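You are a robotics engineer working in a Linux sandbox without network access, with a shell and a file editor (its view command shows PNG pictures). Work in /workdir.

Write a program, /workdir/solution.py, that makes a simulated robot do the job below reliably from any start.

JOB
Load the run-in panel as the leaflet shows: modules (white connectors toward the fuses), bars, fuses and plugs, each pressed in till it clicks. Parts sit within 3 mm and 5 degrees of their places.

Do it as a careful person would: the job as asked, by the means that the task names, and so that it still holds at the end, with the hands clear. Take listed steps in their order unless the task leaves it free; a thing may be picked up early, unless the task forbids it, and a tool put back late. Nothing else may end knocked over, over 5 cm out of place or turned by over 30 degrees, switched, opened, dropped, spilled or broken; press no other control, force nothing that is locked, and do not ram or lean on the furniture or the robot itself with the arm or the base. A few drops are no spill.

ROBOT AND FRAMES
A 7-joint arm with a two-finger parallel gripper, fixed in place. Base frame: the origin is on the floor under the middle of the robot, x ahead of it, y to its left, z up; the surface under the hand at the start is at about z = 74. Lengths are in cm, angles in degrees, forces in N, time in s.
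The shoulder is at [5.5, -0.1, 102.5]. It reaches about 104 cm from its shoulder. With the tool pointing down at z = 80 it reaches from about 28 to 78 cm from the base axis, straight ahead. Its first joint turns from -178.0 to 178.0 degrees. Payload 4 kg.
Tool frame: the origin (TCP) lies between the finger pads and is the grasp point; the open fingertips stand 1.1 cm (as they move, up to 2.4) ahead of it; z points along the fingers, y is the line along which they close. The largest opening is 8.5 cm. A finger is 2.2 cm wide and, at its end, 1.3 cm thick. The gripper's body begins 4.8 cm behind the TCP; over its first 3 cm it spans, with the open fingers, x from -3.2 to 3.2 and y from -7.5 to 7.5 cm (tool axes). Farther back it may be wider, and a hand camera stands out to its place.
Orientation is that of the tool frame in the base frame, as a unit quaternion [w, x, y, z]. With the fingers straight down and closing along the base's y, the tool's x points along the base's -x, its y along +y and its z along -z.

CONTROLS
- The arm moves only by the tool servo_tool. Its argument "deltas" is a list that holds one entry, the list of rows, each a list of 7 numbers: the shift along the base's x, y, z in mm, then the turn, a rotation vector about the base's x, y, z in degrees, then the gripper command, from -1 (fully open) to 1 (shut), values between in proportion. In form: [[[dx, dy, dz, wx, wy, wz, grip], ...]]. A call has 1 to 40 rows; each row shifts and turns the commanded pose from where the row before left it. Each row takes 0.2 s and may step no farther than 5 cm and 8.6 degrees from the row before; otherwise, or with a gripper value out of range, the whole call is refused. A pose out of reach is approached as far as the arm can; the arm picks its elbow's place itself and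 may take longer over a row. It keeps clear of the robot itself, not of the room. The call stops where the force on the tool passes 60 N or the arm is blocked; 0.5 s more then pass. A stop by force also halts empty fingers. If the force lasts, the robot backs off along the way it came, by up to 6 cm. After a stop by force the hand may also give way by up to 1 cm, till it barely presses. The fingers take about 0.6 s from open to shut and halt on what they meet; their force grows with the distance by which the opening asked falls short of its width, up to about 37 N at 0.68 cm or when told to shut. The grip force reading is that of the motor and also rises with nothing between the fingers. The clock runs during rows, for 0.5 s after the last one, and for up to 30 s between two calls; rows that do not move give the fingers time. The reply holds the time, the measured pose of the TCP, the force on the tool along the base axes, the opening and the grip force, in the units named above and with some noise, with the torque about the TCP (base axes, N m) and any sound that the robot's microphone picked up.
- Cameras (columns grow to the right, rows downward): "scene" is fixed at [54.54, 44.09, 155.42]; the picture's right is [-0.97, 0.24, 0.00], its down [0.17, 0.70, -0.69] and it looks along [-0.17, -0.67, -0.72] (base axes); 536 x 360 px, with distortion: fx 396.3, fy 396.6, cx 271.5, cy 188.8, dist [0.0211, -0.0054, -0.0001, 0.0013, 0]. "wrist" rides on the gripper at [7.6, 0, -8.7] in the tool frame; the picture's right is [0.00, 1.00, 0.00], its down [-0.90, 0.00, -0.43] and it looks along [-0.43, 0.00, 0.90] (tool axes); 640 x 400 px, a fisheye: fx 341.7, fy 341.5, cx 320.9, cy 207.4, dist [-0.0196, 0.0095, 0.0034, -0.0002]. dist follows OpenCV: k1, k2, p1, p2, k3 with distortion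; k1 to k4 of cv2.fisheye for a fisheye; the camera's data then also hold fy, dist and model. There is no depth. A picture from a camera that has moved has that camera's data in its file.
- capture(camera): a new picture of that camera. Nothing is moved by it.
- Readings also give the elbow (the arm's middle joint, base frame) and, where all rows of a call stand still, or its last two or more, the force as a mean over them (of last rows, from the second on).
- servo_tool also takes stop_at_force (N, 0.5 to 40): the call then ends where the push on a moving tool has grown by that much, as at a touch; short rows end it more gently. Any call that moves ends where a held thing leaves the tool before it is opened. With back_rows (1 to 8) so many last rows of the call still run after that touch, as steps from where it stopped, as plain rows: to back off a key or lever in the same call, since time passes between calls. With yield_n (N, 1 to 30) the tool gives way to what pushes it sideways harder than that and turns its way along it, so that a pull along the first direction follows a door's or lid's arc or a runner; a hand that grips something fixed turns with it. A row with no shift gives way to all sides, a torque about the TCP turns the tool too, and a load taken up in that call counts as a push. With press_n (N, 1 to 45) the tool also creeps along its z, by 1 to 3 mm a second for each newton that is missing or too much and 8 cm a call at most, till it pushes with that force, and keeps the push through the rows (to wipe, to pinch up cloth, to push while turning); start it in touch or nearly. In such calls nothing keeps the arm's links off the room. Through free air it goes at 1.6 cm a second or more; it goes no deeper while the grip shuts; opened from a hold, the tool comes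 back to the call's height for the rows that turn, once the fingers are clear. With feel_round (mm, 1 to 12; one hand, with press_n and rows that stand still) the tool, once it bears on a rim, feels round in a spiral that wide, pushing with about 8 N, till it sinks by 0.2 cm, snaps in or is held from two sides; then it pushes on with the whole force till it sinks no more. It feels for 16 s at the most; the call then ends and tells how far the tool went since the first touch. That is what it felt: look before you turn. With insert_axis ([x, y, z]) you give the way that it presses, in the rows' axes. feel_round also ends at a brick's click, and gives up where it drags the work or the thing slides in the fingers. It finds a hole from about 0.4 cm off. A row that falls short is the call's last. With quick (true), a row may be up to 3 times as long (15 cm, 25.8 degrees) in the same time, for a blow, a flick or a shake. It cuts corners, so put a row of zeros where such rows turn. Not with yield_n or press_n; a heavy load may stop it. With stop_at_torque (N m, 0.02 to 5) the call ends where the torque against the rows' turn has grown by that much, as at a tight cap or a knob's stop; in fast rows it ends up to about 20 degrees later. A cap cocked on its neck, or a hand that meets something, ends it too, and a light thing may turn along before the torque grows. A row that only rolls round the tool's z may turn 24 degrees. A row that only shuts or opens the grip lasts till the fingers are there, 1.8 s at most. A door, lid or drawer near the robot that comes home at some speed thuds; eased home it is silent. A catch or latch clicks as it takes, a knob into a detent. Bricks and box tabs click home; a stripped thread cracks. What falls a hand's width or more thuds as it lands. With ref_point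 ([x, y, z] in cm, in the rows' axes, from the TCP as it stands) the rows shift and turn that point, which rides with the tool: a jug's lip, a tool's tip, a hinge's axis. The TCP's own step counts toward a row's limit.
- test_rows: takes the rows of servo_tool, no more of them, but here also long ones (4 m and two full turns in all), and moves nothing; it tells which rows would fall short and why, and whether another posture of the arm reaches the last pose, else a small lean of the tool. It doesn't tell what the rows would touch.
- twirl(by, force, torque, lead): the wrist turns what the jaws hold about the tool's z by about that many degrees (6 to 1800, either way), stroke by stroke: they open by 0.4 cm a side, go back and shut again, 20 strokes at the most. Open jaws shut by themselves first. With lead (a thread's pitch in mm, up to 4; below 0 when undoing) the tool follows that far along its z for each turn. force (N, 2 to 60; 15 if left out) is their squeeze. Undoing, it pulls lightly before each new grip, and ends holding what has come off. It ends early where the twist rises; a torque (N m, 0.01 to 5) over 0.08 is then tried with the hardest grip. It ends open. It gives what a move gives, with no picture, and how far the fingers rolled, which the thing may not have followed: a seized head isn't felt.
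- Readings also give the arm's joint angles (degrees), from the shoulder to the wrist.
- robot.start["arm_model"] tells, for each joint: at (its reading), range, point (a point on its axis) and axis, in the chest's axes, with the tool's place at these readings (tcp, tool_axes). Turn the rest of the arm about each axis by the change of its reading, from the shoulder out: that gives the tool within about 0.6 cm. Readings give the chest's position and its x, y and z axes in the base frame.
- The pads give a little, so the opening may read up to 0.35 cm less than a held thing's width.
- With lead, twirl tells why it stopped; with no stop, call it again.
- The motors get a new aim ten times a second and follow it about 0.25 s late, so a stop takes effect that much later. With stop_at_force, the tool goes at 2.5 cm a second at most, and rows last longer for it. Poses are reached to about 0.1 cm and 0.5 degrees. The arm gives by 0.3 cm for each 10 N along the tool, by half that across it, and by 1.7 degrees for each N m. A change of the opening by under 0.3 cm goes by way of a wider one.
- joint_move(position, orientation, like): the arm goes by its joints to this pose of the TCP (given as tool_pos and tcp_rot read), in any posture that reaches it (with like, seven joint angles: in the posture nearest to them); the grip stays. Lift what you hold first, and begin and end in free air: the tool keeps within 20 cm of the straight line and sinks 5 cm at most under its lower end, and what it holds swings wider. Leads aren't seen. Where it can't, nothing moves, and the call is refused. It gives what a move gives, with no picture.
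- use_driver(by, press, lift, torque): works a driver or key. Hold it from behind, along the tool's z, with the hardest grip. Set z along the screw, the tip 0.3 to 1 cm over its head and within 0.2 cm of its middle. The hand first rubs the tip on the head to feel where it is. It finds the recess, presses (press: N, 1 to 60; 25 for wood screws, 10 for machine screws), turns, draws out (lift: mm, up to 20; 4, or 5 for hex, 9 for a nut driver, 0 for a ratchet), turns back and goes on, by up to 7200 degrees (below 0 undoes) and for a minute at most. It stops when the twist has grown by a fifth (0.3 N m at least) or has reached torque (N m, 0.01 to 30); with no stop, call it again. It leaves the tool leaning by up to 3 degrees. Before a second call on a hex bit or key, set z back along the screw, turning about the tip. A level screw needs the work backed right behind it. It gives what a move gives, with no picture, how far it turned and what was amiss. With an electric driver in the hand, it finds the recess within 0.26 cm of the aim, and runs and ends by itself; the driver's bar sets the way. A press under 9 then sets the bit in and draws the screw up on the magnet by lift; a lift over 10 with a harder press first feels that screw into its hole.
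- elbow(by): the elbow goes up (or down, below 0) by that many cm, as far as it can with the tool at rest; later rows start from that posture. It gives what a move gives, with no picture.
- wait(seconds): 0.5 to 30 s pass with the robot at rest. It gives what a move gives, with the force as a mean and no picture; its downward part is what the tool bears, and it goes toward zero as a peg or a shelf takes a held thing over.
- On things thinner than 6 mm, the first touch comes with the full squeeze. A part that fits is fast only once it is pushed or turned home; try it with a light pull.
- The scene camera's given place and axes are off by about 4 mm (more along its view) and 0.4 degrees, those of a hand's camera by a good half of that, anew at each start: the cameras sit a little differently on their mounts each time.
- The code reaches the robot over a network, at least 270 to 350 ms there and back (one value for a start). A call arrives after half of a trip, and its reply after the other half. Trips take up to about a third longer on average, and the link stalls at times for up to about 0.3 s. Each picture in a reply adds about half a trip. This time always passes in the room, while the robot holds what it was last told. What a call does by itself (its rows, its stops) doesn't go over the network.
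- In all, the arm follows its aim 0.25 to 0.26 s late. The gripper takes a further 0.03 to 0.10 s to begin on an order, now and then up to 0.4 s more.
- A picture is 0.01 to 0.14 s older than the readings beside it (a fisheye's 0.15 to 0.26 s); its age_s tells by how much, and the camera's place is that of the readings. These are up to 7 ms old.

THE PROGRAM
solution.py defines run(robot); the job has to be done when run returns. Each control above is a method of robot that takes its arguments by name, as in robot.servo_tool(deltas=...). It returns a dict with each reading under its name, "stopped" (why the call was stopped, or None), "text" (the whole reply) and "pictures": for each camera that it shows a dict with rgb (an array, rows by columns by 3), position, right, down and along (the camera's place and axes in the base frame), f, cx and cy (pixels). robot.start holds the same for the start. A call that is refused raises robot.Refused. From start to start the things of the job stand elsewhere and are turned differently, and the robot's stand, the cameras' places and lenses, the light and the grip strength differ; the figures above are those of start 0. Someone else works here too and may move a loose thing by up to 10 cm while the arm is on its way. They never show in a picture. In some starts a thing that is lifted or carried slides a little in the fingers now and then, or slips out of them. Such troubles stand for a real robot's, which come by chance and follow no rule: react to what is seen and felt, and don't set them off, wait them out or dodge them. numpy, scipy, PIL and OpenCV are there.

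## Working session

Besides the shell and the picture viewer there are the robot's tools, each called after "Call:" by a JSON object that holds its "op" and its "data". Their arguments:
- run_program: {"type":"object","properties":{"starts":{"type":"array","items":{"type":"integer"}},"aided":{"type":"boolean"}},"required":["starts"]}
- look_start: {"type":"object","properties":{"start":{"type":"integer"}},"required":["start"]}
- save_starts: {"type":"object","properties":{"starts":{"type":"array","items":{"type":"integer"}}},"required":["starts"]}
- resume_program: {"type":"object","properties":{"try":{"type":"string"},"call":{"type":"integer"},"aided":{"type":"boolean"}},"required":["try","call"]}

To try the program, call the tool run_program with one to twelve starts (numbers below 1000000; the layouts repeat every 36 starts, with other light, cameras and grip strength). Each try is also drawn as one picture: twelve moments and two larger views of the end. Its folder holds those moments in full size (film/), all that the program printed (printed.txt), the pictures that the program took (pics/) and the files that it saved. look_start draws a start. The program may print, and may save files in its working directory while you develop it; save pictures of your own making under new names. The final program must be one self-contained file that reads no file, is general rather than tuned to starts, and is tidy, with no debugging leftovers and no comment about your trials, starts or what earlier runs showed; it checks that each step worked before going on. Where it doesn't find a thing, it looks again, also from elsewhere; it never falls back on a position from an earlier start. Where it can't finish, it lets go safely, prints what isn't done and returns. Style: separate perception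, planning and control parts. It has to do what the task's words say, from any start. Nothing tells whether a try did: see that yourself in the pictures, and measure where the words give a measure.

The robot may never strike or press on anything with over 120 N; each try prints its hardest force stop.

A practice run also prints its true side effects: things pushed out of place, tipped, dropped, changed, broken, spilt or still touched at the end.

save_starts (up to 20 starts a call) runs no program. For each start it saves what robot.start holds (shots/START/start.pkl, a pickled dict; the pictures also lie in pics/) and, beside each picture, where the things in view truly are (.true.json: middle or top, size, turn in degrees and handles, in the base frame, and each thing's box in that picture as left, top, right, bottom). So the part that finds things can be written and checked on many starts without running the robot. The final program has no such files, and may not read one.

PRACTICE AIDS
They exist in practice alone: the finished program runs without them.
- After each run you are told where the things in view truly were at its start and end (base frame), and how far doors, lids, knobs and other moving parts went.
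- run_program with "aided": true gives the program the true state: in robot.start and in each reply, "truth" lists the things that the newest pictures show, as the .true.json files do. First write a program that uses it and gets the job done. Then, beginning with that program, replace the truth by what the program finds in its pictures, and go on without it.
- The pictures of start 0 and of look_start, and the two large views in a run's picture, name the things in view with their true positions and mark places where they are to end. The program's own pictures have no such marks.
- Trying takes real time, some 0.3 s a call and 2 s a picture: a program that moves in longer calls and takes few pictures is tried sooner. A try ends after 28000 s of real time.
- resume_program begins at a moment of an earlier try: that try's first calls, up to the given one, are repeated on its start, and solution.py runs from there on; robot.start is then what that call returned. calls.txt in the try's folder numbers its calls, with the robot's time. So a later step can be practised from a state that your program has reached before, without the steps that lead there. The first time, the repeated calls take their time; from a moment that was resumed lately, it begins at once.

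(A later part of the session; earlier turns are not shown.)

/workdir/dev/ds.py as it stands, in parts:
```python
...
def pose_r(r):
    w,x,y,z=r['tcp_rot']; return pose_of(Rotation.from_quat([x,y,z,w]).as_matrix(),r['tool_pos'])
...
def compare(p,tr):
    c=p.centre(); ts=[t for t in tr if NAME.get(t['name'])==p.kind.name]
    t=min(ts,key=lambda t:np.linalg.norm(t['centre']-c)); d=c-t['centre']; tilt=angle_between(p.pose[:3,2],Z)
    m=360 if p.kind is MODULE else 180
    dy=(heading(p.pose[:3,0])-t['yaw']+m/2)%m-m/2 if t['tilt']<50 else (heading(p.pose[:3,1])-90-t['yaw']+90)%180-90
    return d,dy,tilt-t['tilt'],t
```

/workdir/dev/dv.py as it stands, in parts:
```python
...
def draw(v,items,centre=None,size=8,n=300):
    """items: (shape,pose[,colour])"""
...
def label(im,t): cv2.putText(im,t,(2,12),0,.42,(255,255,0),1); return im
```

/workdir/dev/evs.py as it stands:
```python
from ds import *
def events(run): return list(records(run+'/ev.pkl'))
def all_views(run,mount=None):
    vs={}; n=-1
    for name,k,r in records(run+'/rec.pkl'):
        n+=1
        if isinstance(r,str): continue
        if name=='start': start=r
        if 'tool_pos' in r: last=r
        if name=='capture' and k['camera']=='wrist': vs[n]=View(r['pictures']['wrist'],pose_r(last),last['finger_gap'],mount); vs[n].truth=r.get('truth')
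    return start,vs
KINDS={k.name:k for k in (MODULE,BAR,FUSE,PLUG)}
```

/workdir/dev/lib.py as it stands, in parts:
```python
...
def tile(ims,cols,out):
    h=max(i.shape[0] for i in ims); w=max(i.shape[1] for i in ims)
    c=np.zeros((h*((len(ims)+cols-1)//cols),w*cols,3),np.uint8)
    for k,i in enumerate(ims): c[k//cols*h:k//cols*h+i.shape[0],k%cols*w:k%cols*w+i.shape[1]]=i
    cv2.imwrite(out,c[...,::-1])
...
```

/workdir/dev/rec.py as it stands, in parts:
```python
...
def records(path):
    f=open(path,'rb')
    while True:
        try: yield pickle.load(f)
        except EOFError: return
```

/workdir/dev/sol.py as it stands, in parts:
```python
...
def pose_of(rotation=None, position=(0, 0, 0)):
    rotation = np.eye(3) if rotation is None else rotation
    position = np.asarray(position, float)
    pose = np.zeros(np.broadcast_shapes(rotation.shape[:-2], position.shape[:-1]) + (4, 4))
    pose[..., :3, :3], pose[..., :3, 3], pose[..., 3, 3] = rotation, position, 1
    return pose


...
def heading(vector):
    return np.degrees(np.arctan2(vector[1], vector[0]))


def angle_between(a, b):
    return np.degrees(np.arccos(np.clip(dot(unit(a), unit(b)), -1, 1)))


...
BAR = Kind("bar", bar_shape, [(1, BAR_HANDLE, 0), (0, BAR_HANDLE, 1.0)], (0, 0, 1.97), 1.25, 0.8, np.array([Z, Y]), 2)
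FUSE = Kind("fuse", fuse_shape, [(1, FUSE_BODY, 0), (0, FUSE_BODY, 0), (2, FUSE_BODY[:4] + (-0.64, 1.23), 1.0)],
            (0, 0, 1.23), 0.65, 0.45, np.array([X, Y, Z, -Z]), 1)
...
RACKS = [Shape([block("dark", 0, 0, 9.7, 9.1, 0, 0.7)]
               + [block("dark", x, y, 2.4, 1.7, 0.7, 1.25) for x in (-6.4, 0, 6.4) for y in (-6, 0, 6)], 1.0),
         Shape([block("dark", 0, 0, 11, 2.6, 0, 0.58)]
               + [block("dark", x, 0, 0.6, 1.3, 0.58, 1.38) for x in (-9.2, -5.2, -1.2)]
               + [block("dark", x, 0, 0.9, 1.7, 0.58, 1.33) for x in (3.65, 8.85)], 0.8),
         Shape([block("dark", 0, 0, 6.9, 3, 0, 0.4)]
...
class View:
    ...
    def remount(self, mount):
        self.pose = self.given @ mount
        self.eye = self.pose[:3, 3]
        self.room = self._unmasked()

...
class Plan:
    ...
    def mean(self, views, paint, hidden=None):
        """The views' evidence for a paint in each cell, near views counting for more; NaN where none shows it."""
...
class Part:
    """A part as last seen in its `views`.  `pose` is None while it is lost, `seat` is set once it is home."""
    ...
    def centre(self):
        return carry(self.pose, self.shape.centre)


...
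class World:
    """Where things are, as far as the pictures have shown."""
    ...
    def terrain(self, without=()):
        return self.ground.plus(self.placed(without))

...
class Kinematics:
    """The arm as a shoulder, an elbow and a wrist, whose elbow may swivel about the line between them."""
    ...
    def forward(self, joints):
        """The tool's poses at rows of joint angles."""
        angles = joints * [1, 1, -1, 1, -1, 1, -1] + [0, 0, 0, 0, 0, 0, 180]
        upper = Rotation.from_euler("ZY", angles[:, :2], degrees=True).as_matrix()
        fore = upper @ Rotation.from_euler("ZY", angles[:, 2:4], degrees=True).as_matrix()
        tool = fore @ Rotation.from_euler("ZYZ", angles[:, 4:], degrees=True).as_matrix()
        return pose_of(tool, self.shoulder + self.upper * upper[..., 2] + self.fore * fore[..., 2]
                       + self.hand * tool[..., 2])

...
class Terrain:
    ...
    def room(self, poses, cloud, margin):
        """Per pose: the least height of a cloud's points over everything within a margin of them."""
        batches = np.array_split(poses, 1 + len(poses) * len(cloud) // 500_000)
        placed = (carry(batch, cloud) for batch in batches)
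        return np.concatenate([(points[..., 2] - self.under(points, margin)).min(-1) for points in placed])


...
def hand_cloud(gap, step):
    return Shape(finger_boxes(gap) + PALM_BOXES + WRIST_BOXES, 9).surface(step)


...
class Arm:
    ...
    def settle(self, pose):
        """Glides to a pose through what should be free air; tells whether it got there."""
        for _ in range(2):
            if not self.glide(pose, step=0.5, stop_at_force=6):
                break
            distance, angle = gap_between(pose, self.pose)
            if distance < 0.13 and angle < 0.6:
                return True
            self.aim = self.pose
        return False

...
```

View /workdir/runs/012_start7/film.png

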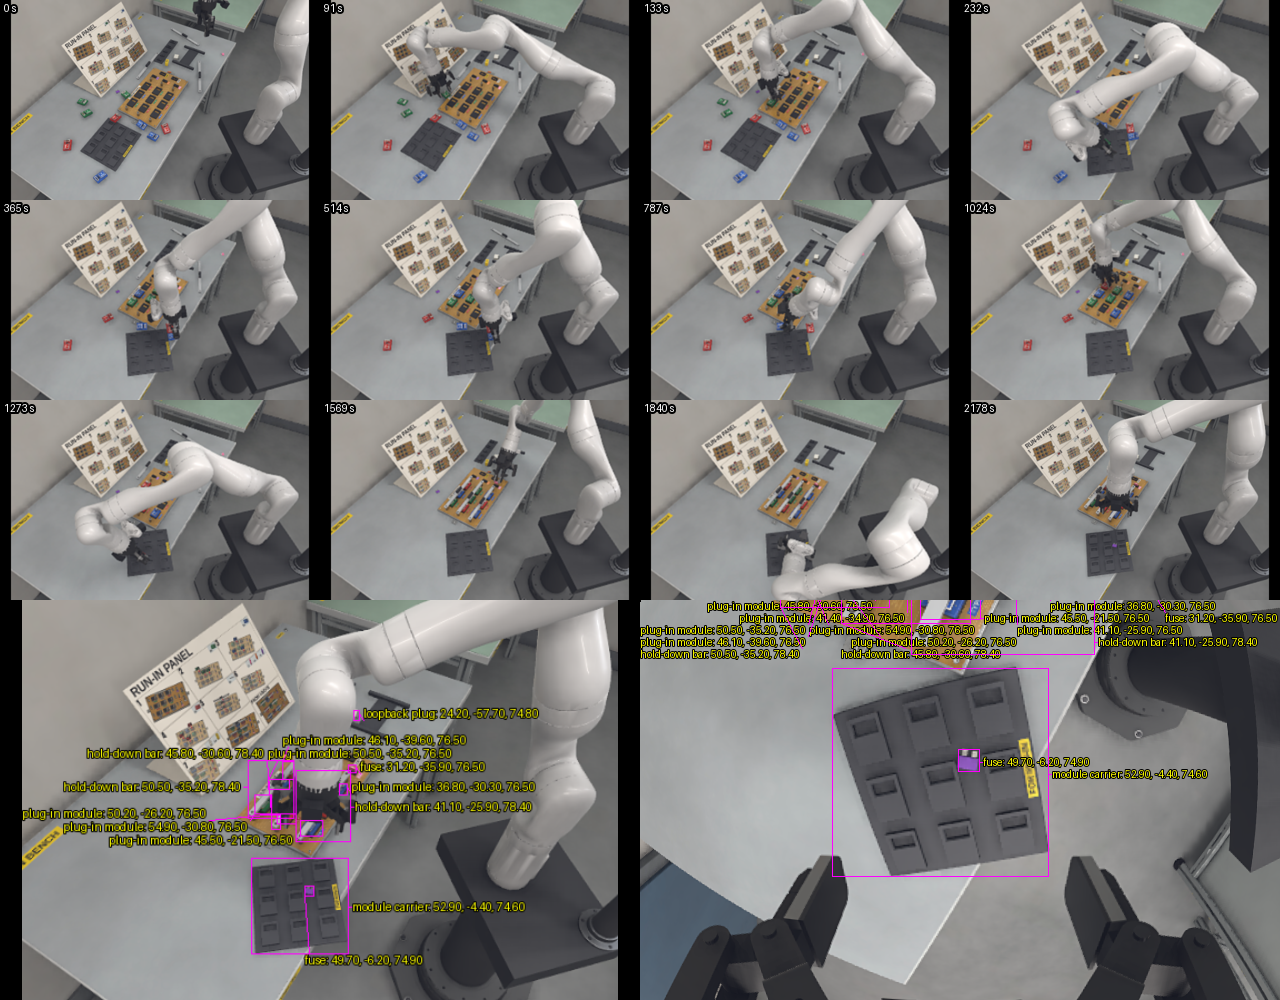

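```bash
cd /workdir && cat >> dev/evs.py <<'E'
def world_at(run,n):
    start=next(records(run+'/rec.pkl'))[2]; e=[e for e in events(run) if e['tag']=='world' and e['n']<=n][-1]; K=Kinematics(start)
    W=World(e['panel'],[],[(RACKS[i],q) for i,q in e['racks']],e['leaflet'],K.shoulder)
    for p,q in zip(W.parts,e['poses']): p.pose=q
    return start,W,K,e
def calls(run): return list(records(run+'/rec.pkl'))
E
cat > dev/t20.py <<'E'
from evs import *
run=sys.argv[1]; C=calls(run)
for n in map(int,sys.argv[2:]):
    st,W,K,e=world_at(run,n); T=W.terrain()
    a=[c[2] for c in C[:n] if not isinstance(c[2],str) and 'tool_pos' in c[2]][-1]; b=C[n][2]
    qa,qb=np.array(a['joint angles']),np.array(b['joint angles']); arc=K.forward(np.linspace(qa,qb,11)); H=hand_cloud(4,2.5)
    print(n,qa,qb,'\n z',arc[:,2,3].round(1),'\n lean',angle_between(arc[:,:3,2],-Z).round(),'\n room',T.room(arc,H,0).round(1), b['text'][-200:].replace('\n',' | '))
    from scipy.spatial.transform import Slerp
    A,B=pose_r(a),pose_r(b); line=pose_of(Slerp([0,1],Rotation.from_matrix([A[:3,:3],B[:3,:3]]))(np.linspace(0,1,11)).as_matrix(),np.linspace(A[:3,3],B[:3,3],11))
    print(' slerp room',T.room(line,H,0).round(1)); print([ (RACKS.index(s),q[:3,3].round(1),round(heading(q[:3,0]))) for s,q in W.racks])
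_,vs=all_views(run); tile([label(vs[n].rgb.copy(),str(n)) for n in (79,81,92,100)if n in vs],2,'v/a.png')
for n in (54,79,81,92): print(n,[(t['centre'],t['yaw']) for t in vs[n].truth if 'carrier' in t['name']])
E
OMP_NUM_THREADS=1 python3 dev/t20.py runs/012_start7 80 89
```

```text
80 [-27.6  41.8   0.4  87.9  17.6  56.3  62.3] [-21.7  60.8   0.   84.8 -34.7 -28.   21.9] 
 z [84.  81.6 80.  78.9 78.4 78.3 78.6 79.1 79.7 80.5 81.3] 
 lean [16. 10.  9. 15. 21. 28. 35. 42. 48. 54. 59.] 
 room [ 6.   2.6  0.8  0.6 -0.8  1.1  1.4  2.1  3.   2.4  5.1] orce: 0.1 | joint angles: [-21.7, 60.8, 0.0, 84.8, -34.7, -28.0, 21.9] | elbow: [39.66, -13.98, 122.99] | chest position: [0.01, -0.0, 102.49] | chest axes: [[1.0, 0.0, 0.0], [0.0, 1.0, 0.0], [0.0, 0.0, 1.0]]
 slerp room [6.  4.  4.6 3.1 3.7 5.3 5.1 5.  5.  5.  5.2]
[(0, array([ 67.5, -12.4,  74. ]), -134), (1, array([ 28.4, -65.1,  74. ]), -132), (2, array([ 17.3, -56.3,  74. ]), -135)]
89 [-21.6  60.7   0.4  84.4 -34.9 -27.6  22. ] [ 4.1 48.7  1.  71.8  9.2 79.7 23.3] 
 z [81.6 80.  78.7 77.7 77.  76.8 77.1 78.1 79.8 82.3 85.7] 
 lean [59. 53. 45. 38. 30. 22. 14.  5.  4. 13. 22.] 
 room [ 5.4  3.7  2.3  1.2 -0.8 -1.  -0.7  0.4  2.7  5.8  9.1] nger_force: 41.0 | joint angles: [4.1, 48.7, 1.0, 71.8, 9.2, 79.7, 23.3] | elbow: [37.61, 1.92, 130.29] | chest position: [0.01, -0.0, 102.49] | chest axes: [[1.0, 0.0, 0.0], [0.0, 1.0, 0.0], [0.0, 0.0, 1.0]]
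 slerp room [5.4 5.4 5.4 5.6 4.7 5.5 6.2 6.3 7.6 8.5 9.1]
[(0, array([ 67.5, -12.4,  74. ]), -134), (1, array([ 28.4, -65.1,  74. ]), -132), (2, array([ 17.3, -56.3,  74. ]), -135)]
54 []
79 []
81 []
92 []
```

```bash
cd /workdir && grep -c "CONFIRM.*False" runs/012_start*/log.txt | tr '\n' ' '; for s in 1 4 6 25 26 27; do echo "== $s"; grep -B3 "PRINT" runs/012_start$s/log.txt | grep -v "^--\|capture" | sed 's/stopped in row/STOP/; s/: the force on the tool.*//; s/ t=[0-9.]*//; s/.mean force.*//; s/stop_at_force/f/' | cut -c1-150 | head -40; done
```

```text
runs/012_start1/log.txt:2 runs/012_start17/log.txt:1 runs/012_start25/log.txt:0 runs/012_start26/log.txt:0 runs/012_start27/log.txt:1 runs/012_start4/log.txt:0 runs/012_start6/log.txt:0 runs/012_start7/log.txt:4 == 1
#44 servo [-1.5, 0.6, -0.2] {'f': 6} p=[55.46, 12.01, 80.05] F=[-0.7, 0.0, -0.9] gap=3.2  
  INHAND green module share 0.44 d [-0.01  0.03  0.03] rot [ 0.  -0.3 -0. ]
  PRINT green module: it isn't held as it should be; trying again
#89 servo [-1.2, -0.8, 0.1] {'f': 6} p=[48.41, 5.75, 80.53] F=[0.2, 0.3, 0.3] gap=4.59  
  INHAND green module share 0.32 d [-0.02  0.01  0.02] rot [ 0.   1.7 -0. ]
  PRINT green module: it isn't held as it should be; trying again
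#176 servo [-0.6, -1.4, -0.5] {'f': 6} p=[55.49, 5.8, 80.16] F=[-0.1, 0.1, -0.3] gap=3.19  
  INHAND blue module share 0.50 d [ 0.05  0.09 -0.01] rot [0.  0.6 0. ]
  PRINT blue module: it isn't held as it should be; trying again
#291 servo [-5.5, -9.8, -22.3] {'f': 5} p=[39.65, 22.83, 78.15] F=[-0.6, 0.7, 0.6] gap=3.76  
#292 servo [-1.1, -2.0, -4.5] {'f': 2.5} p=[39.57, 22.69, 77.71] F=[-0.1, -0.1, 0.5] gap=3.76  
#293 servo [0.0, 0.0, 0.0]  p=[39.58, 22.65, 77.84] F=[0.7, -0.9, 2.5] gap=2.1  [
  PRINT red module: the fingers didn't close on it as they should; trying again
#343 servo [0.1, 1.5, -25.0] {'f': 5} p=[47.48, 22.68, 77.76] F=[-0.7, 0.9, -0.3] gap=4.55  
#344 servo [0.0, 0.3, -5.0] {'f': 2.5} p=[47.6, 22.75, 77.4] F=[0.3, -0.8, -0.6] gap=4.55  
#345 servo [0.0, 0.0, 0.0]  p=[47.75, 22.66, 77.56] F=[0.9, -1.7, 4.3] gap=2.67  [
  PRINT red module: the fingers didn't close on it as they should; trying again
#382 servo [0.0, 0.0, -5.0] {'f': 2.5} p=[46.96, -32.18, 78.77] F=[-0.1, -0.7, 1.3] gap=2.45  
#383 servo [0.0, 0.0, 0.0]  p=[46.96, -32.19, 78.79] F=[0.3, 0.2, -0.1] gap=1.2  [
#384 servo [-0.4, 0.4, 51.0]  p=[46.89, -32.14, 83.86] F=[0.6, -0.3, -0.9] gap=0.0  
  PRINT bar: it slipped out of the fingers; trying again
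#419 servo [-0.0, -0.0, -5.0] {'f': 2.5} p=[66.54, -44.94, 77.52] F=[-0.7, 0.6, 0.2] gap=2.53  
#420 servo [0.0, 0.0, 0.0]  p=[66.54, -44.94, 77.56] F=[0.0, -1.3, 1.2] gap=1.2  [
#421 servo [0.1, 0.5, 50.4]  p=[66.52, -44.91, 82.49] F=[0.1, 0.0, -0.9] gap=1.2  
  PRINT bar: the hand couldn't get there; trying again
#439 servo [-0.7, -0.1, -28.9] {'f': 2.5} p=[66.53, -44.78, 77.48] F=[-0.2, 0.9, 0.0] gap=2.48  
#440 servo [0.0, 0.0, 0.0]  p=[66.53, -44.81, 77.51] F=[-0.2, -0.3, 0.4] gap=1.2  [
#441 servo [0.4, 0.5, 49.9]  p=[66.62, -44.89, 82.4] F=[-0.2, 0.1, -1.4] gap=1.2  
  PRINT bar: the hand couldn't get there; trying again
#459 servo [-0.0, -0.0, -5.0] {'f': 2.5} p=[66.62, -44.71, 77.47] F=[0.3, 0.0, 0.0] gap=2.45  
#460 servo [0.0, 0.0, 0.0]  p=[66.62, -44.72, 77.48] F=[-0.9, 1.1, 1.7] gap=1.2  [
#461 servo [0.8, -0.6, 49.6]  p=[66.76, -44.72, 82.42] F=[0.7, 0.0, -0.9] gap=1.2  
  PRINT bar: the hand couldn't get there; trying again
#479 servo [-0.0, -0.0, -5.0] {'f': 2.5} p=[66.51, -44.58, 77.45] F=[0.3, 0.9, -0.1] gap=2.45  
#480 servo [0.0, 0.0, 0.0]  p=[66.5, -44.58, 77.44] F=[0.5, 0.3, -0.5] gap=1.21  [
#481 servo [-1.1, -0.2, 49.2]  p=[66.57, -44.63, 82.3] F=[1.1, 0.7, 0.4] gap=1.21  
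  PRINT bar: the hand couldn't get there; trying again
#499 servo [-0.0, -0.0, -5.0] {'f': 2.5} p=[66.52, -44.5, 77.47] F=[-0.1, -1.1, -1.1] gap=2.42  
#500 servo [0.0, 0.0, 0.0]  p=[66.51, -44.5, 77.54] F=[0.0, 0.2, 0.2] gap=1.2  [
#501 servo [0.8, -0.1, 50.2]  p=[66.48, -44.61, 82.56] F=[-0.4, 0.5, -0.1] gap=1.2  
== 4
#37 servo [-1.2, -0.5, -1.0] {'f': 6} p=[51.18, -34.29, 80.11] F=[0.4, -0.1, -0.2] gap=3.19  
  INHAND green module share 0.44 d [-0.17  0.03 -0.01] rot [ 0.  -0.2  0. ]
  PRINT green module: it isn't held as it should be; trying again
#406 servo [0.0, 0.0, -23.5] {'f': 5} p=[37.67, -59.88, 77.05] F=[0.2, -0.4, -0.4] gap=3.17  
#407 servo [0.0, 0.0, -6.2] {'f': 2.5} p=[37.68, -59.96, 76.49] F=[0.4, 0.2, 0.5] gap=3.17  
#408 servo [0.0, 0.0, 0.0]  p=[37.66, -60.02, 76.48] F=[-0.6, -0.3, -0.6] gap=0.03  [
  PRINT purple fuse: the fingers didn't close on it as they should; trying again
#478 servo [-0.9, -1.0, 0.5] {'f': 6} p=[26.77, -44.54, 80.52] F=[0.4, 0.2, -1.2] gap=3.22  
  INHAND white plug share 0.67 d [-0.15  0.    0.01] rot [ 0.  -3.6 -0. ]
  PRINT white plug: it isn't held as it should be; trying again
#507 servo [0.6, -1.1, 0.5] {'f': 6} p=[27.0, -44.4, 80.79] F=[-0.5, 0.1, -0.4] gap=1.64  
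  INHAND white plug share 0.36 d [-0.05  0.01  0.  ] rot [-0.   0.1  0. ]
  PRINT white plug: it isn't held as it should be; trying again
#531 servo [1.2, -0.5, 0.9] {'f': 6} p=[27.06, -44.41, 80.59] F=[-0.5, 1.1, 1.3] gap=1.57  
  INHAND white plug share 0.45 d [-0.05  0.01  0.  ] rot [-0.  -0.3  0. ]
  PRINT white plug: it isn't held as it should be; trying again
  SITS yellow plug True [-0.08 -0.08  0.  ] [ 0.1 -0.2  0.6] share 0.66
#594 servo [0.0, 0.0, 80.0]  p=[31.81, -49.88, 91.85] F=[0.1, 1.2, 0.2] gap=8.51  
  PRINT The panel is loaded.
== 6
#73 servo [-4.4, -9.4, -22.8] {'f': 5} p=[45.96, -14.75, 78.09] F=[-0.2, -0.5, -0.1] gap=3.7  
#74 servo [-0.9, -1.9, -4.6] {'f': 2.5} p=[45.99, -14.97, 77.66] F=[0.1, 0.0, 0.2] gap=3.7  
#75 servo [0.0, 0.0, 0.0]  p=[46.08, -14.92, 77.82] F=[0.8, 0.7, 2.5] gap=2.16  [
  PRINT green module: the fingers didn't close on it as they should; trying again
#111 servo [0.9, 1.1, 0.2] {'f': 6} p=[49.04, 6.69, 78.31] F=[0.3, 0.4, 0.4] gap=4.59  
  INHAND green module share 0.42 d [-0.02 -0.05 -0.02] rot [-0.  -0.4  0. ]
  PRINT green module: it isn't held as it should be; trying again
#255 servo [1.0, 0.9, 0.8] {'f': 6} p=[48.24, 6.31, 78.51] F=[0.3, -0.1, -0.7] gap=4.63  
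  INHAND red module share 0.63 d [-0.05  0.03  0.07] rot [-0.  2.  0.]
  PRINT red module: it isn't held as it should be; trying again
#397 servo [0.0, 0.0, -23.5] {'f': 5} p=[19.0, -65.1, 77.01] F=[0.0, -0.2, 0.5] gap=3.21  
#398 servo [0.0, 0.0, -6.2] {'f': 2.5} p=[18.93, -65.11, 76.39] F=[-0.9, -0.3, 0.0] gap=3.21  
#399 servo [0.0, 0.0, 0.0]  p=[18.94, -65.1, 76.4] F=[-0.3, -0.3, -0.2] gap=0.03  [
  PRINT orange fuse: the fingers didn't close on it as they should; trying again
  SITS yellow plug True [ 0.02 -0.03  0.  ] [0.6 0.  0.4] share 0.68
#550 servo [0.0, 0.0, 80.0]  p=[25.56, -42.92, 92.15] F=[-0.4, 0.4, -0.5] gap=8.47  
  PRINT The panel is loaded.
== 25
#211 servo [-0.0, 0.0, -5.0] {'f': 2.5} p=[11.95, -42.93, 78.51] F=[-0.2, -0.1, 0.5] gap=2.41  
#212 servo [0.0, 0.0, 0.0]  p=[11.94, -42.96, 78.55] F=[0.0, -0.4, 0.2] gap=1.19  [
#213 servo [-0.5, -0.4, 49.7]  p=[11.94, -42.96, 83.53] F=[0.0, 0.9, -0.1] gap=0.13  
  PRINT bar: it slipped out of the fingers; trying again
#321 servo [0.0, 0.0, 0.0]  p=[53.63, -36.1, 76.56] F=[-0.4, 0.5, -0.2] gap=1.96  [
#322 servo [0.2, 0.0, 49.8]  p=[53.61, -35.96, 81.57] F=[0.1, -0.6, 0.3] gap=1.49  
#323 joint [-10, 3, -20, -4, 19, 4, 50]  p=[53.56, -35.95, 81.51] F=[-0.4, 0.6, -0.9] gap=0.0 [-47, 53, -20, 69, 18, 61, 148] ['stopped: the held thin
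  PRINT pink fuse: it slipped out of the fingers; trying again
#361 servo [-0.0, 0.0, -31.5] {'f': 6} p=[22.53, -30.14, 80.35] F=[-0.1, 0.4, -0.2] gap=1.92  
  INHAND pink fuse share 0.17 d [0.12 0.03 0.01] rot [-0.   0.1  0. ]
  PRINT pink fuse: it isn't held as it should be; trying again
#443 servo [-0.0, 0.0, -31.5] {'f': 6} p=[27.26, -34.96, 80.52] F=[-0.4, -0.5, -0.7] gap=1.88  
  INHAND orange fuse share 0.25 d [ 0.12 -0.    0.01] rot [-0.  -0.5  0. ]
  PRINT orange fuse: it isn't held as it should be; trying again
#462 servo [0.0, -0.0, -23.5] {'f': 5} p=[48.57, -39.05, 76.94] F=[-0.5, -0.5, 0.1] gap=3.19  
#463 servo [0.0, -0.0, -6.2] {'f': 2.5} p=[48.57, -38.95, 76.41] F=[0.3, 0.1, 0.3] gap=3.19  
#464 servo [0.0, 0.0, 0.0]  p=[48.56, -38.95, 76.41] F=[-0.3, 0.1, 0.3] gap=0.0  [
  PRINT orange fuse: the fingers didn't close on it as they should; trying again
#517 servo [0.0, 0.0, -23.5] {'f': 5} p=[0.7, -62.04, 76.9] F=[0.5, -0.2, -0.5] gap=3.23  
#518 servo [0.0, 0.0, -6.2] {'f': 2.5} p=[0.71, -62.03, 76.32] F=[0.9, 0.6, -0.4] gap=3.23  
#519 servo [0.0, 0.0, 0.0]  p=[0.71, -62.02, 76.33] F=[-0.6, 0.6, -0.5] gap=0.01  [
  PRINT purple fuse: the fingers didn't close on it as they should; trying again
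  SITS yellow plug True [-0.06  0.01  0.  ] [-0.   0.2  0.3] share 0.72
#621 servo [0.0, 0.0, 80.0]  p=[28.12, -39.16, 91.89] F=[0.3, -0.2, -0.1] gap=8.52  
  PRINT The panel is loaded.
== 26
#56 servo [0.0, -0.0, -20.0] {'f': 20} p=[37.03, -32.46, 80.27] F=[0.0, -0.6, 3.3] gap=0.0  ['STOP 15
#57 servo [-0.0, 0.0, 44.6]  p=[37.03, -32.3, 84.71] F=[-0.8, -0.1, 0.4] gap=0.0  
#58 servo [0.0, 0.0, 0.0]  p=[37.02, -32.32, 84.68] F=[-0.4, -0.6, 0.6] gap=8.47  [
  PRINT green module: it didn't click; trying again
#252 servo [0.0, 0.0, 0.0]  p=[36.95, -23.18, 84.25] F=[0.0, -0.5, -0.1] gap=8.51  [
  SITS red module False [-0.28 -0.04  0.01] [-0.1  0.2 -0. ] share 0.66
  PRINT red module: it doesn't sit in its place; trying again
  SITS yellow plug True [-0.04  0.07  0.01] [-0.1 -0.  -0.1] share 0.71
#509 servo [0.0, 0.0, 80.0]  p=[32.25, -42.52, 92.08] F=[-0.3, -0.7, 0.5] gap=8.49  
  PRINT The panel is loaded.
== 27
#125 servo [1.5, -0.9, 2.1] {'f': 6} p=[39.06, 0.92, 80.14] F=[-0.6, -0.2, -0.4] gap=3.22  
  INHAND green module share 0.37 d [-0.08  0.    0.  ] rot [-0.  -0.8  0. ]
  PRINT green module: it isn't held as it should be; trying again
  SEARCH 1s [('bar', [15.7, -12.3, -0.4])]
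  PLAN none bar 1.7s
  PRINT bar: there is no way to take it; trying again
#512 joint [0, 1, 0, -1, 0, 0, 0]  p=[17.15, -21.03, 86.12] F=[0.3, 0.1, -0.6] gap=8.46 [-123, 40, -23, 126, -26, 55, 153] 
  SEARCH 1s [('bar', [15.9, -12.8, -0.7])]
  PRINT Stopped: bar: there is no way to take it
#514 servo [0.0, 0.0, 80.0]  p=[17.26, -21.02, 94.08] F=[0.6, -0.3, -0.2] gap=8.46  
  PRINT Not done: bar, pink fuse, orange fuse, purple fuse, white plug, yellow plug
```

```bash
cd /workdir && cat > dev/t21.py <<'E'
from evs import *
for run in sorted(glob.glob('runs/012_start*')):
    C=calls(run); cmd=None; E=[]
    for n,(name,k,r) in enumerate(C):
        if isinstance(r,str) or name in('start','capture'): continue
        p=np.array(r['tool_pos'])
        if name=='joint_move': cmd=np.array(k['position']) if not r['stopped'] else None; d=np.zeros(3); rot=1
        else:
            D=np.array(k['deltas'][0]); d=D[:,:3].sum(0)/10
            if r['stopped'] or 'press_n' in k or np.linalg.norm(r['contact_force'])>2.5: cmd=None
            if cmd is not None: cmd=cmd+d
        if cmd is not None: E.append((n,name=='joint_move',np.linalg.norm(d),*(p-cmd),r['t'],'stop_at_force' in k))
    E=np.array(E); e=E[:,3:6]*10; J=E[:,1]>0; nxt=(np.diff(E[:,0])<=2)&~J[1:]
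    still=nxt&(E[1:,2]==0); mv=nxt&(E[1:,2]>0)
    c=lambda m:np.round([np.corrcoef(e[:-1][m,i],e[1:][m,i])[0,1] for i in range(3)],2)
    print(run[5:],'joint sd',e[J].std(0).round(2),'mean',e[J].mean(0).round(2),'| servo sd',e[~J].std(0).round(2),'mean',e[~J].mean(0).round(2),'| corr still',c(still),'move',c(mv))
    if run.endswith('start1'): print(np.c_[E[20:60,[0,1,2,6]],e[20:60]].round(1).tolist())
E
OMP_NUM_THREADS=1 python3 dev/t21.py
```

```text
012_start1 joint sd [0.3  0.34 0.37] mean [0.   0.01 0.01] | servo sd [0.65 0.62 0.64] mean [ 0.05  0.01 -0.09] | corr still [0.97 0.72 0.87] move [0.26 0.22 0.25]
[[34.0, 0.0, 0.0, 94.9, -0.9, 0.2, -0.3], [35.0, 0.0, 5.0, 96.9, 1.6, -1.1, -0.4], [36.0, 1.0, 0.0, 98.2, 0.5, 0.4, 0.4], [37.0, 1.0, 0.0, 108.0, 0.1, 0.0, 0.2], [38.0, 0.0, 3.3, 110.2, -0.3, -0.2, -0.7], [40.0, 0.0, 0.8, 112.1, 0.1, 0.2, 0.4], [47.0, 1.0, 0.0, 121.3, 0.2, 0.1, 0.6], [48.0, 1.0, 0.0, 125.7, 0.1, 0.2, 0.1], [54.0, 1.0, 0.0, 139.6, 0.4, -0.5, 0.1], [56.0, 1.0, 0.0, 146.0, 0.1, 0.2, -0.1], [58.0, 1.0, 0.0, 153.5, 0.1, -0.5, -0.7], [60.0, 0.0, 0.0, 156.7, 0.1, -0.5, -0.5], [61.0, 0.0, 2.0, 158.5, -0.8, -0.2, 0.4], [62.0, 0.0, 2.5, 160.3, 0.3, -0.3, -1.3], [63.0, 0.0, 0.5, 162.5, -0.2, 0.0, -1.1], [64.0, 0.0, 0.0, 164.3, -0.0, -0.8, -0.8], [65.0, 0.0, 4.9, 166.1, 0.3, 1.1, -1.5], [66.0, 1.0, 0.0, 170.6, 0.1, -0.3, -0.6], [67.0, 1.0, 0.0, 171.8, -0.5, -0.4, -0.9], [68.0, 0.0, 3.3, 174.0, -0.6, 0.2, -0.3], [70.0, 0.0, 0.8, 175.9, 0.1, -0.1, -0.5], [77.0, 1.0, 0.0, 190.5, -0.1, 0.1, -0.3], [79.0, 0.0, 0.0, 193.7, 0.1, -0.2, -0.1], [80.0, 0.0, 2.0, 195.5, -0.0, 0.0, -0.4], [81.0, 0.0, 2.5, 197.4, 0.2, 0.5, -0.3], [82.0, 0.0, 0.5, 199.6, 0.4, -0.0, -0.4], [83.0, 0.0, 0.0, 201.5, 0.3, -0.1, -0.3], [84.0, 0.0, 5.0, 203.3, -0.2, -1.1, 1.1], [85.0, 1.0, 0.0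, 204.6, -0.5, 0.2, 0.2], [86.0, 1.0, 0.0, 209.3, -0.3, -0.4, -0.2], [87.0, 1.0, 0.0, 210.7, 0.1, 0.3, 0.1], [88.0, 0.0, 3.3, 212.9, 1.2, 0.8, -0.1], [89.0, 0.0, 0.1, 213.9, 1.6, -0.3, 1.4], [91.0, 0.0, 3.0, 215.7, 0.7, 1.1, 0.7], [92.0, 1.0, 0.0, 217.6, 0.2, 0.0, 0.4], [93.0, 1.0, 0.0, 223.1, 0.3, 0.1, 0.2], [94.0, 1.0, 0.0, 224.5, -0.3, 0.0, -0.2], [101.0, 1.0, 0.0, 237.3, -0.2, 0.2, 0.3], [102.0, 1.0, 0.0, 240.4, -0.2, -0.3, 0.1], [104.0, 1.0, 0.0, 244.2, 0.6, -0.5, -0.1]]
012_start17 joint sd [0.22 0.31 0.32] mean [-0.03 -0.04  0.02] | servo sd [0.47 0.47 0.48] mean [ 0.02 -0.04 -0.01] | corr still [0.9  0.68 0.82] move [0.15 0.15 0.27]
012_start25 joint sd [0.3  0.29 0.34] mean [-0.    0.03  0.06] | servo sd [0.45 0.45 0.52] mean [-0.05  0.11 -0.06] | corr still [0.85 0.8  0.87] move [0.08 0.11 0.17]
012_start26 joint sd [0.34 0.33 0.45] mean [ 0.05 -0.05  0.02] | servo sd [0.49 0.6  0.55] mean [-0.04 -0.1  -0.06] | corr still [0.85 0.79 0.68] move [0.17 0.2  0.24]
012_start27 joint sd [0.28 0.31 0.29] mean [-0.01  0.01  0.03] | servo sd [0.63 0.69 0.66] mean [-0.02 -0.03  0.15] | corr still [0.9  0.9  0.79] move [0.16 0.19 0.15]
012_start4 joint sd [0.3  0.29 0.36] mean [ 0.01 -0.01  0.01] | servo sd [0.64 0.55 0.61] mean [0.11 0.05 0.01] | corr still [0.73 0.75 0.81] move [0.11 0.25 0.43]
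012_start6 joint sd [0.3  0.28 0.36] mean [ 0.03  0.05 -0.01] | servo sd [0.5  0.45 0.47] mean [-0.02  0.01  0.02] | corr still [0.74 0.82 0.74] move [0.29 0.21 0.15]
012_start7 joint sd [0.31 0.31 0.35] mean [ 0.07 -0.06 -0.08] | servo sd [0.65 0.64 0.56] mean [-0.02 -0.03 -0.12] | corr still [0.88 0.88 0.57] move [0.27 0.33 0.15]
```

```bash
cd /workdir && cat > dev/t22.py <<'E'
from evs import *
A=[]
for run in sorted(glob.glob('runs/012_start*')):
    C=calls(run); cmd=None; prev=None; bias=0
    for n,(name,k,r) in enumerate(C):
        if isinstance(r,str) or name in('start','capture'): continue
        p=np.array(r['tool_pos'])
        if name=='joint_move': cmd=np.array(k['position']) if not r['stopped'] else None; cnt=0
        else:
            D=np.array(k['deltas'][0]); d=D[:,:3].sum(0)/10; cnt+=1
            if r['stopped'] or 'press_n' in k or np.linalg.norm(r['contact_force'])>2.5: cmd=None
            if cmd is not None: cmd=cmd+d; A.append((np.linalg.norm(d),np.linalg.norm(D[0,:3]),len(D),cnt,*(prev-(cmd-d))*10,*(p-cmd)*10))
        prev=p
A=np.array(A)
for lo,hi in ((0,0.001),(.001,.3),(.3,.7),(.7,1.2),(1.2,2.2),(2.2,2.8),(2.8,4),(4,9)):
    m=(A[:,0]>=lo)&(A[:,0]<hi); a,b=A[m,4:7].ravel(),A[m,7:].ravel()
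    print(f'len {lo}-{hi} n={m.sum()} step {np.median(A[m,1]):.1f} before sd {a.std():.2f} after sd {b.std():.2f} slope {a@b/(a@a):.2f} change sd {(b-a).std():.2f} kurt {np.mean(b**4)/b.std()**4:.1f}')
E
OMP_NUM_THREADS=1 python3 dev/t22.py
```

```text
len 0-0.001 n=385 step 0.0 before sd 0.43 after sd 0.41 slope 0.77 change sd 0.26 kurt 4.7
len 0.001-0.3 n=94 step 1.5 before sd 0.88 after sd 0.67 slope 0.50 change sd 0.67 kurt 2.8
len 0.3-0.7 n=161 step 0.7 before sd 0.59 after sd 0.50 slope 0.10 change sd 0.73 kurt 3.6
len 0.7-1.2 n=135 step 4.0 before sd 0.50 after sd 0.57 slope 0.42 change sd 0.61 kurt 2.8
len 1.2-2.2 n=190 step 4.2 before sd 0.26 after sd 0.60 slope 0.08 change sd 0.65 kurt 3.1
len 2.2-2.8 n=201 step 5.0 before sd 0.50 after sd 0.59 slope 0.25 change sd 0.69 kurt 2.8
len 2.8-4 n=167 step 4.7 before sd 0.41 after sd 0.60 slope 0.07 change sd 0.71 kurt 2.8
len 4-9 n=172 step 8.4 before sd 0.50 after sd 0.74 slope 0.24 change sd 0.82 kurt 3.1
```

```bash
cd /workdir && cat > dev/show.py <<'E'
"""show.py run:n[,n..] ... : overlays of the events nearest before call n; prints truth comparison"""
from evs import *
ims=[]
for a in sys.argv[1:]:
    r,ns=a.split(':'); run=glob.glob(f'runs/{r.split("_")[0]}_start{r.split("_")[1]}')[0]; ev=[e for e in events(run) if e['tag']!='world' and e['n']]; _,vs=all_views(run)
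    for n in map(int,ns.split(',')):
        e=[e for e in ev if e['n']<=n][-1]; v=vs[e['n']]; v.remount(e['mount']); p=Part(KINDS[e['kind']],e['colour']); p.pose=e['pose']
        size=float(os.environ.get('SIZE',28 if p.kind is BAR else 5 if p.kind is FUSE else 9))
        try: d,dy,dt,t=compare(p,v.truth); o=f'd {d.round(2)} yaw {dy:.1f} tilt {dt:.1f} (true tilt {t["tilt"]})'
        except Exception as x: o=''
        print(r,e['n'],e['tag'],p.name,'up',p.pose[2,:3].round(2),o)
        ims.append(label(draw(v,[(p.shape,p.pose)],size=size,n=300),f'{r} #{e["n"]} {e["tag"]}'))
        if os.environ.get('RAW'): ims.append(draw(v,[],p.centre(),size=size,n=300))
tile(ims,6,'v/a.png')
E
OMP_NUM_THREADS=1 RAW=1 python3 dev/show.py 012_1:293,345 012_6:75,399 012_4:408 012_25:464,519,362,444
```

```text
012_1 288 confirm red module up [0.06 0.45 0.89] d [0.01 0.04 0.07] yaw -0.8 tilt 3.9 (true tilt 23)
012_1 340 confirm red module up [ 0.16 -0.06  0.98] d [-0.01  0.08  0.05] yaw -0.3 tilt 2.1 (true tilt 8)
012_6 70 confirm green module up [ 0.06 -0.41  0.91] d [-0.01  0.03  0.09] yaw -0.6 tilt 0.7 (true tilt 24)
012_6 394 confirm orange fuse up [-1. -0.  0.] d [ 0.01  0.1  -0.03] yaw 0.4 tilt -0.0 (true tilt 90)
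012_4 403 confirm purple fuse up [ 1. -0. -0.] d [ 0.03 -0.05 -0.05] yaw -0.8 tilt 0.0 (true tilt 90)
012_25 459 confirm orange fuse up [ 1.  0. -0.] d [-0.03  0.13 -0.02] yaw 0.2 tilt 0.0 (true tilt 90)
012_25 514 confirm purple fuse up [-1. -0. -0.] d [-0.01  0.05 -0.02] yaw 0.3 tilt 0.0 (true tilt 90)
012_25 362 inhand pink fuse up [-0.  0.  1.] d [ 0.04 -0.    0.11] yaw 0.9 tilt -6.9 (true tilt 7)
012_25 444 inhand orange fuse up [0.01 0.   1.  ] d [ 0.05 -0.07  0.05] yaw 0.9 tilt -4.4 (true tilt 5)
```

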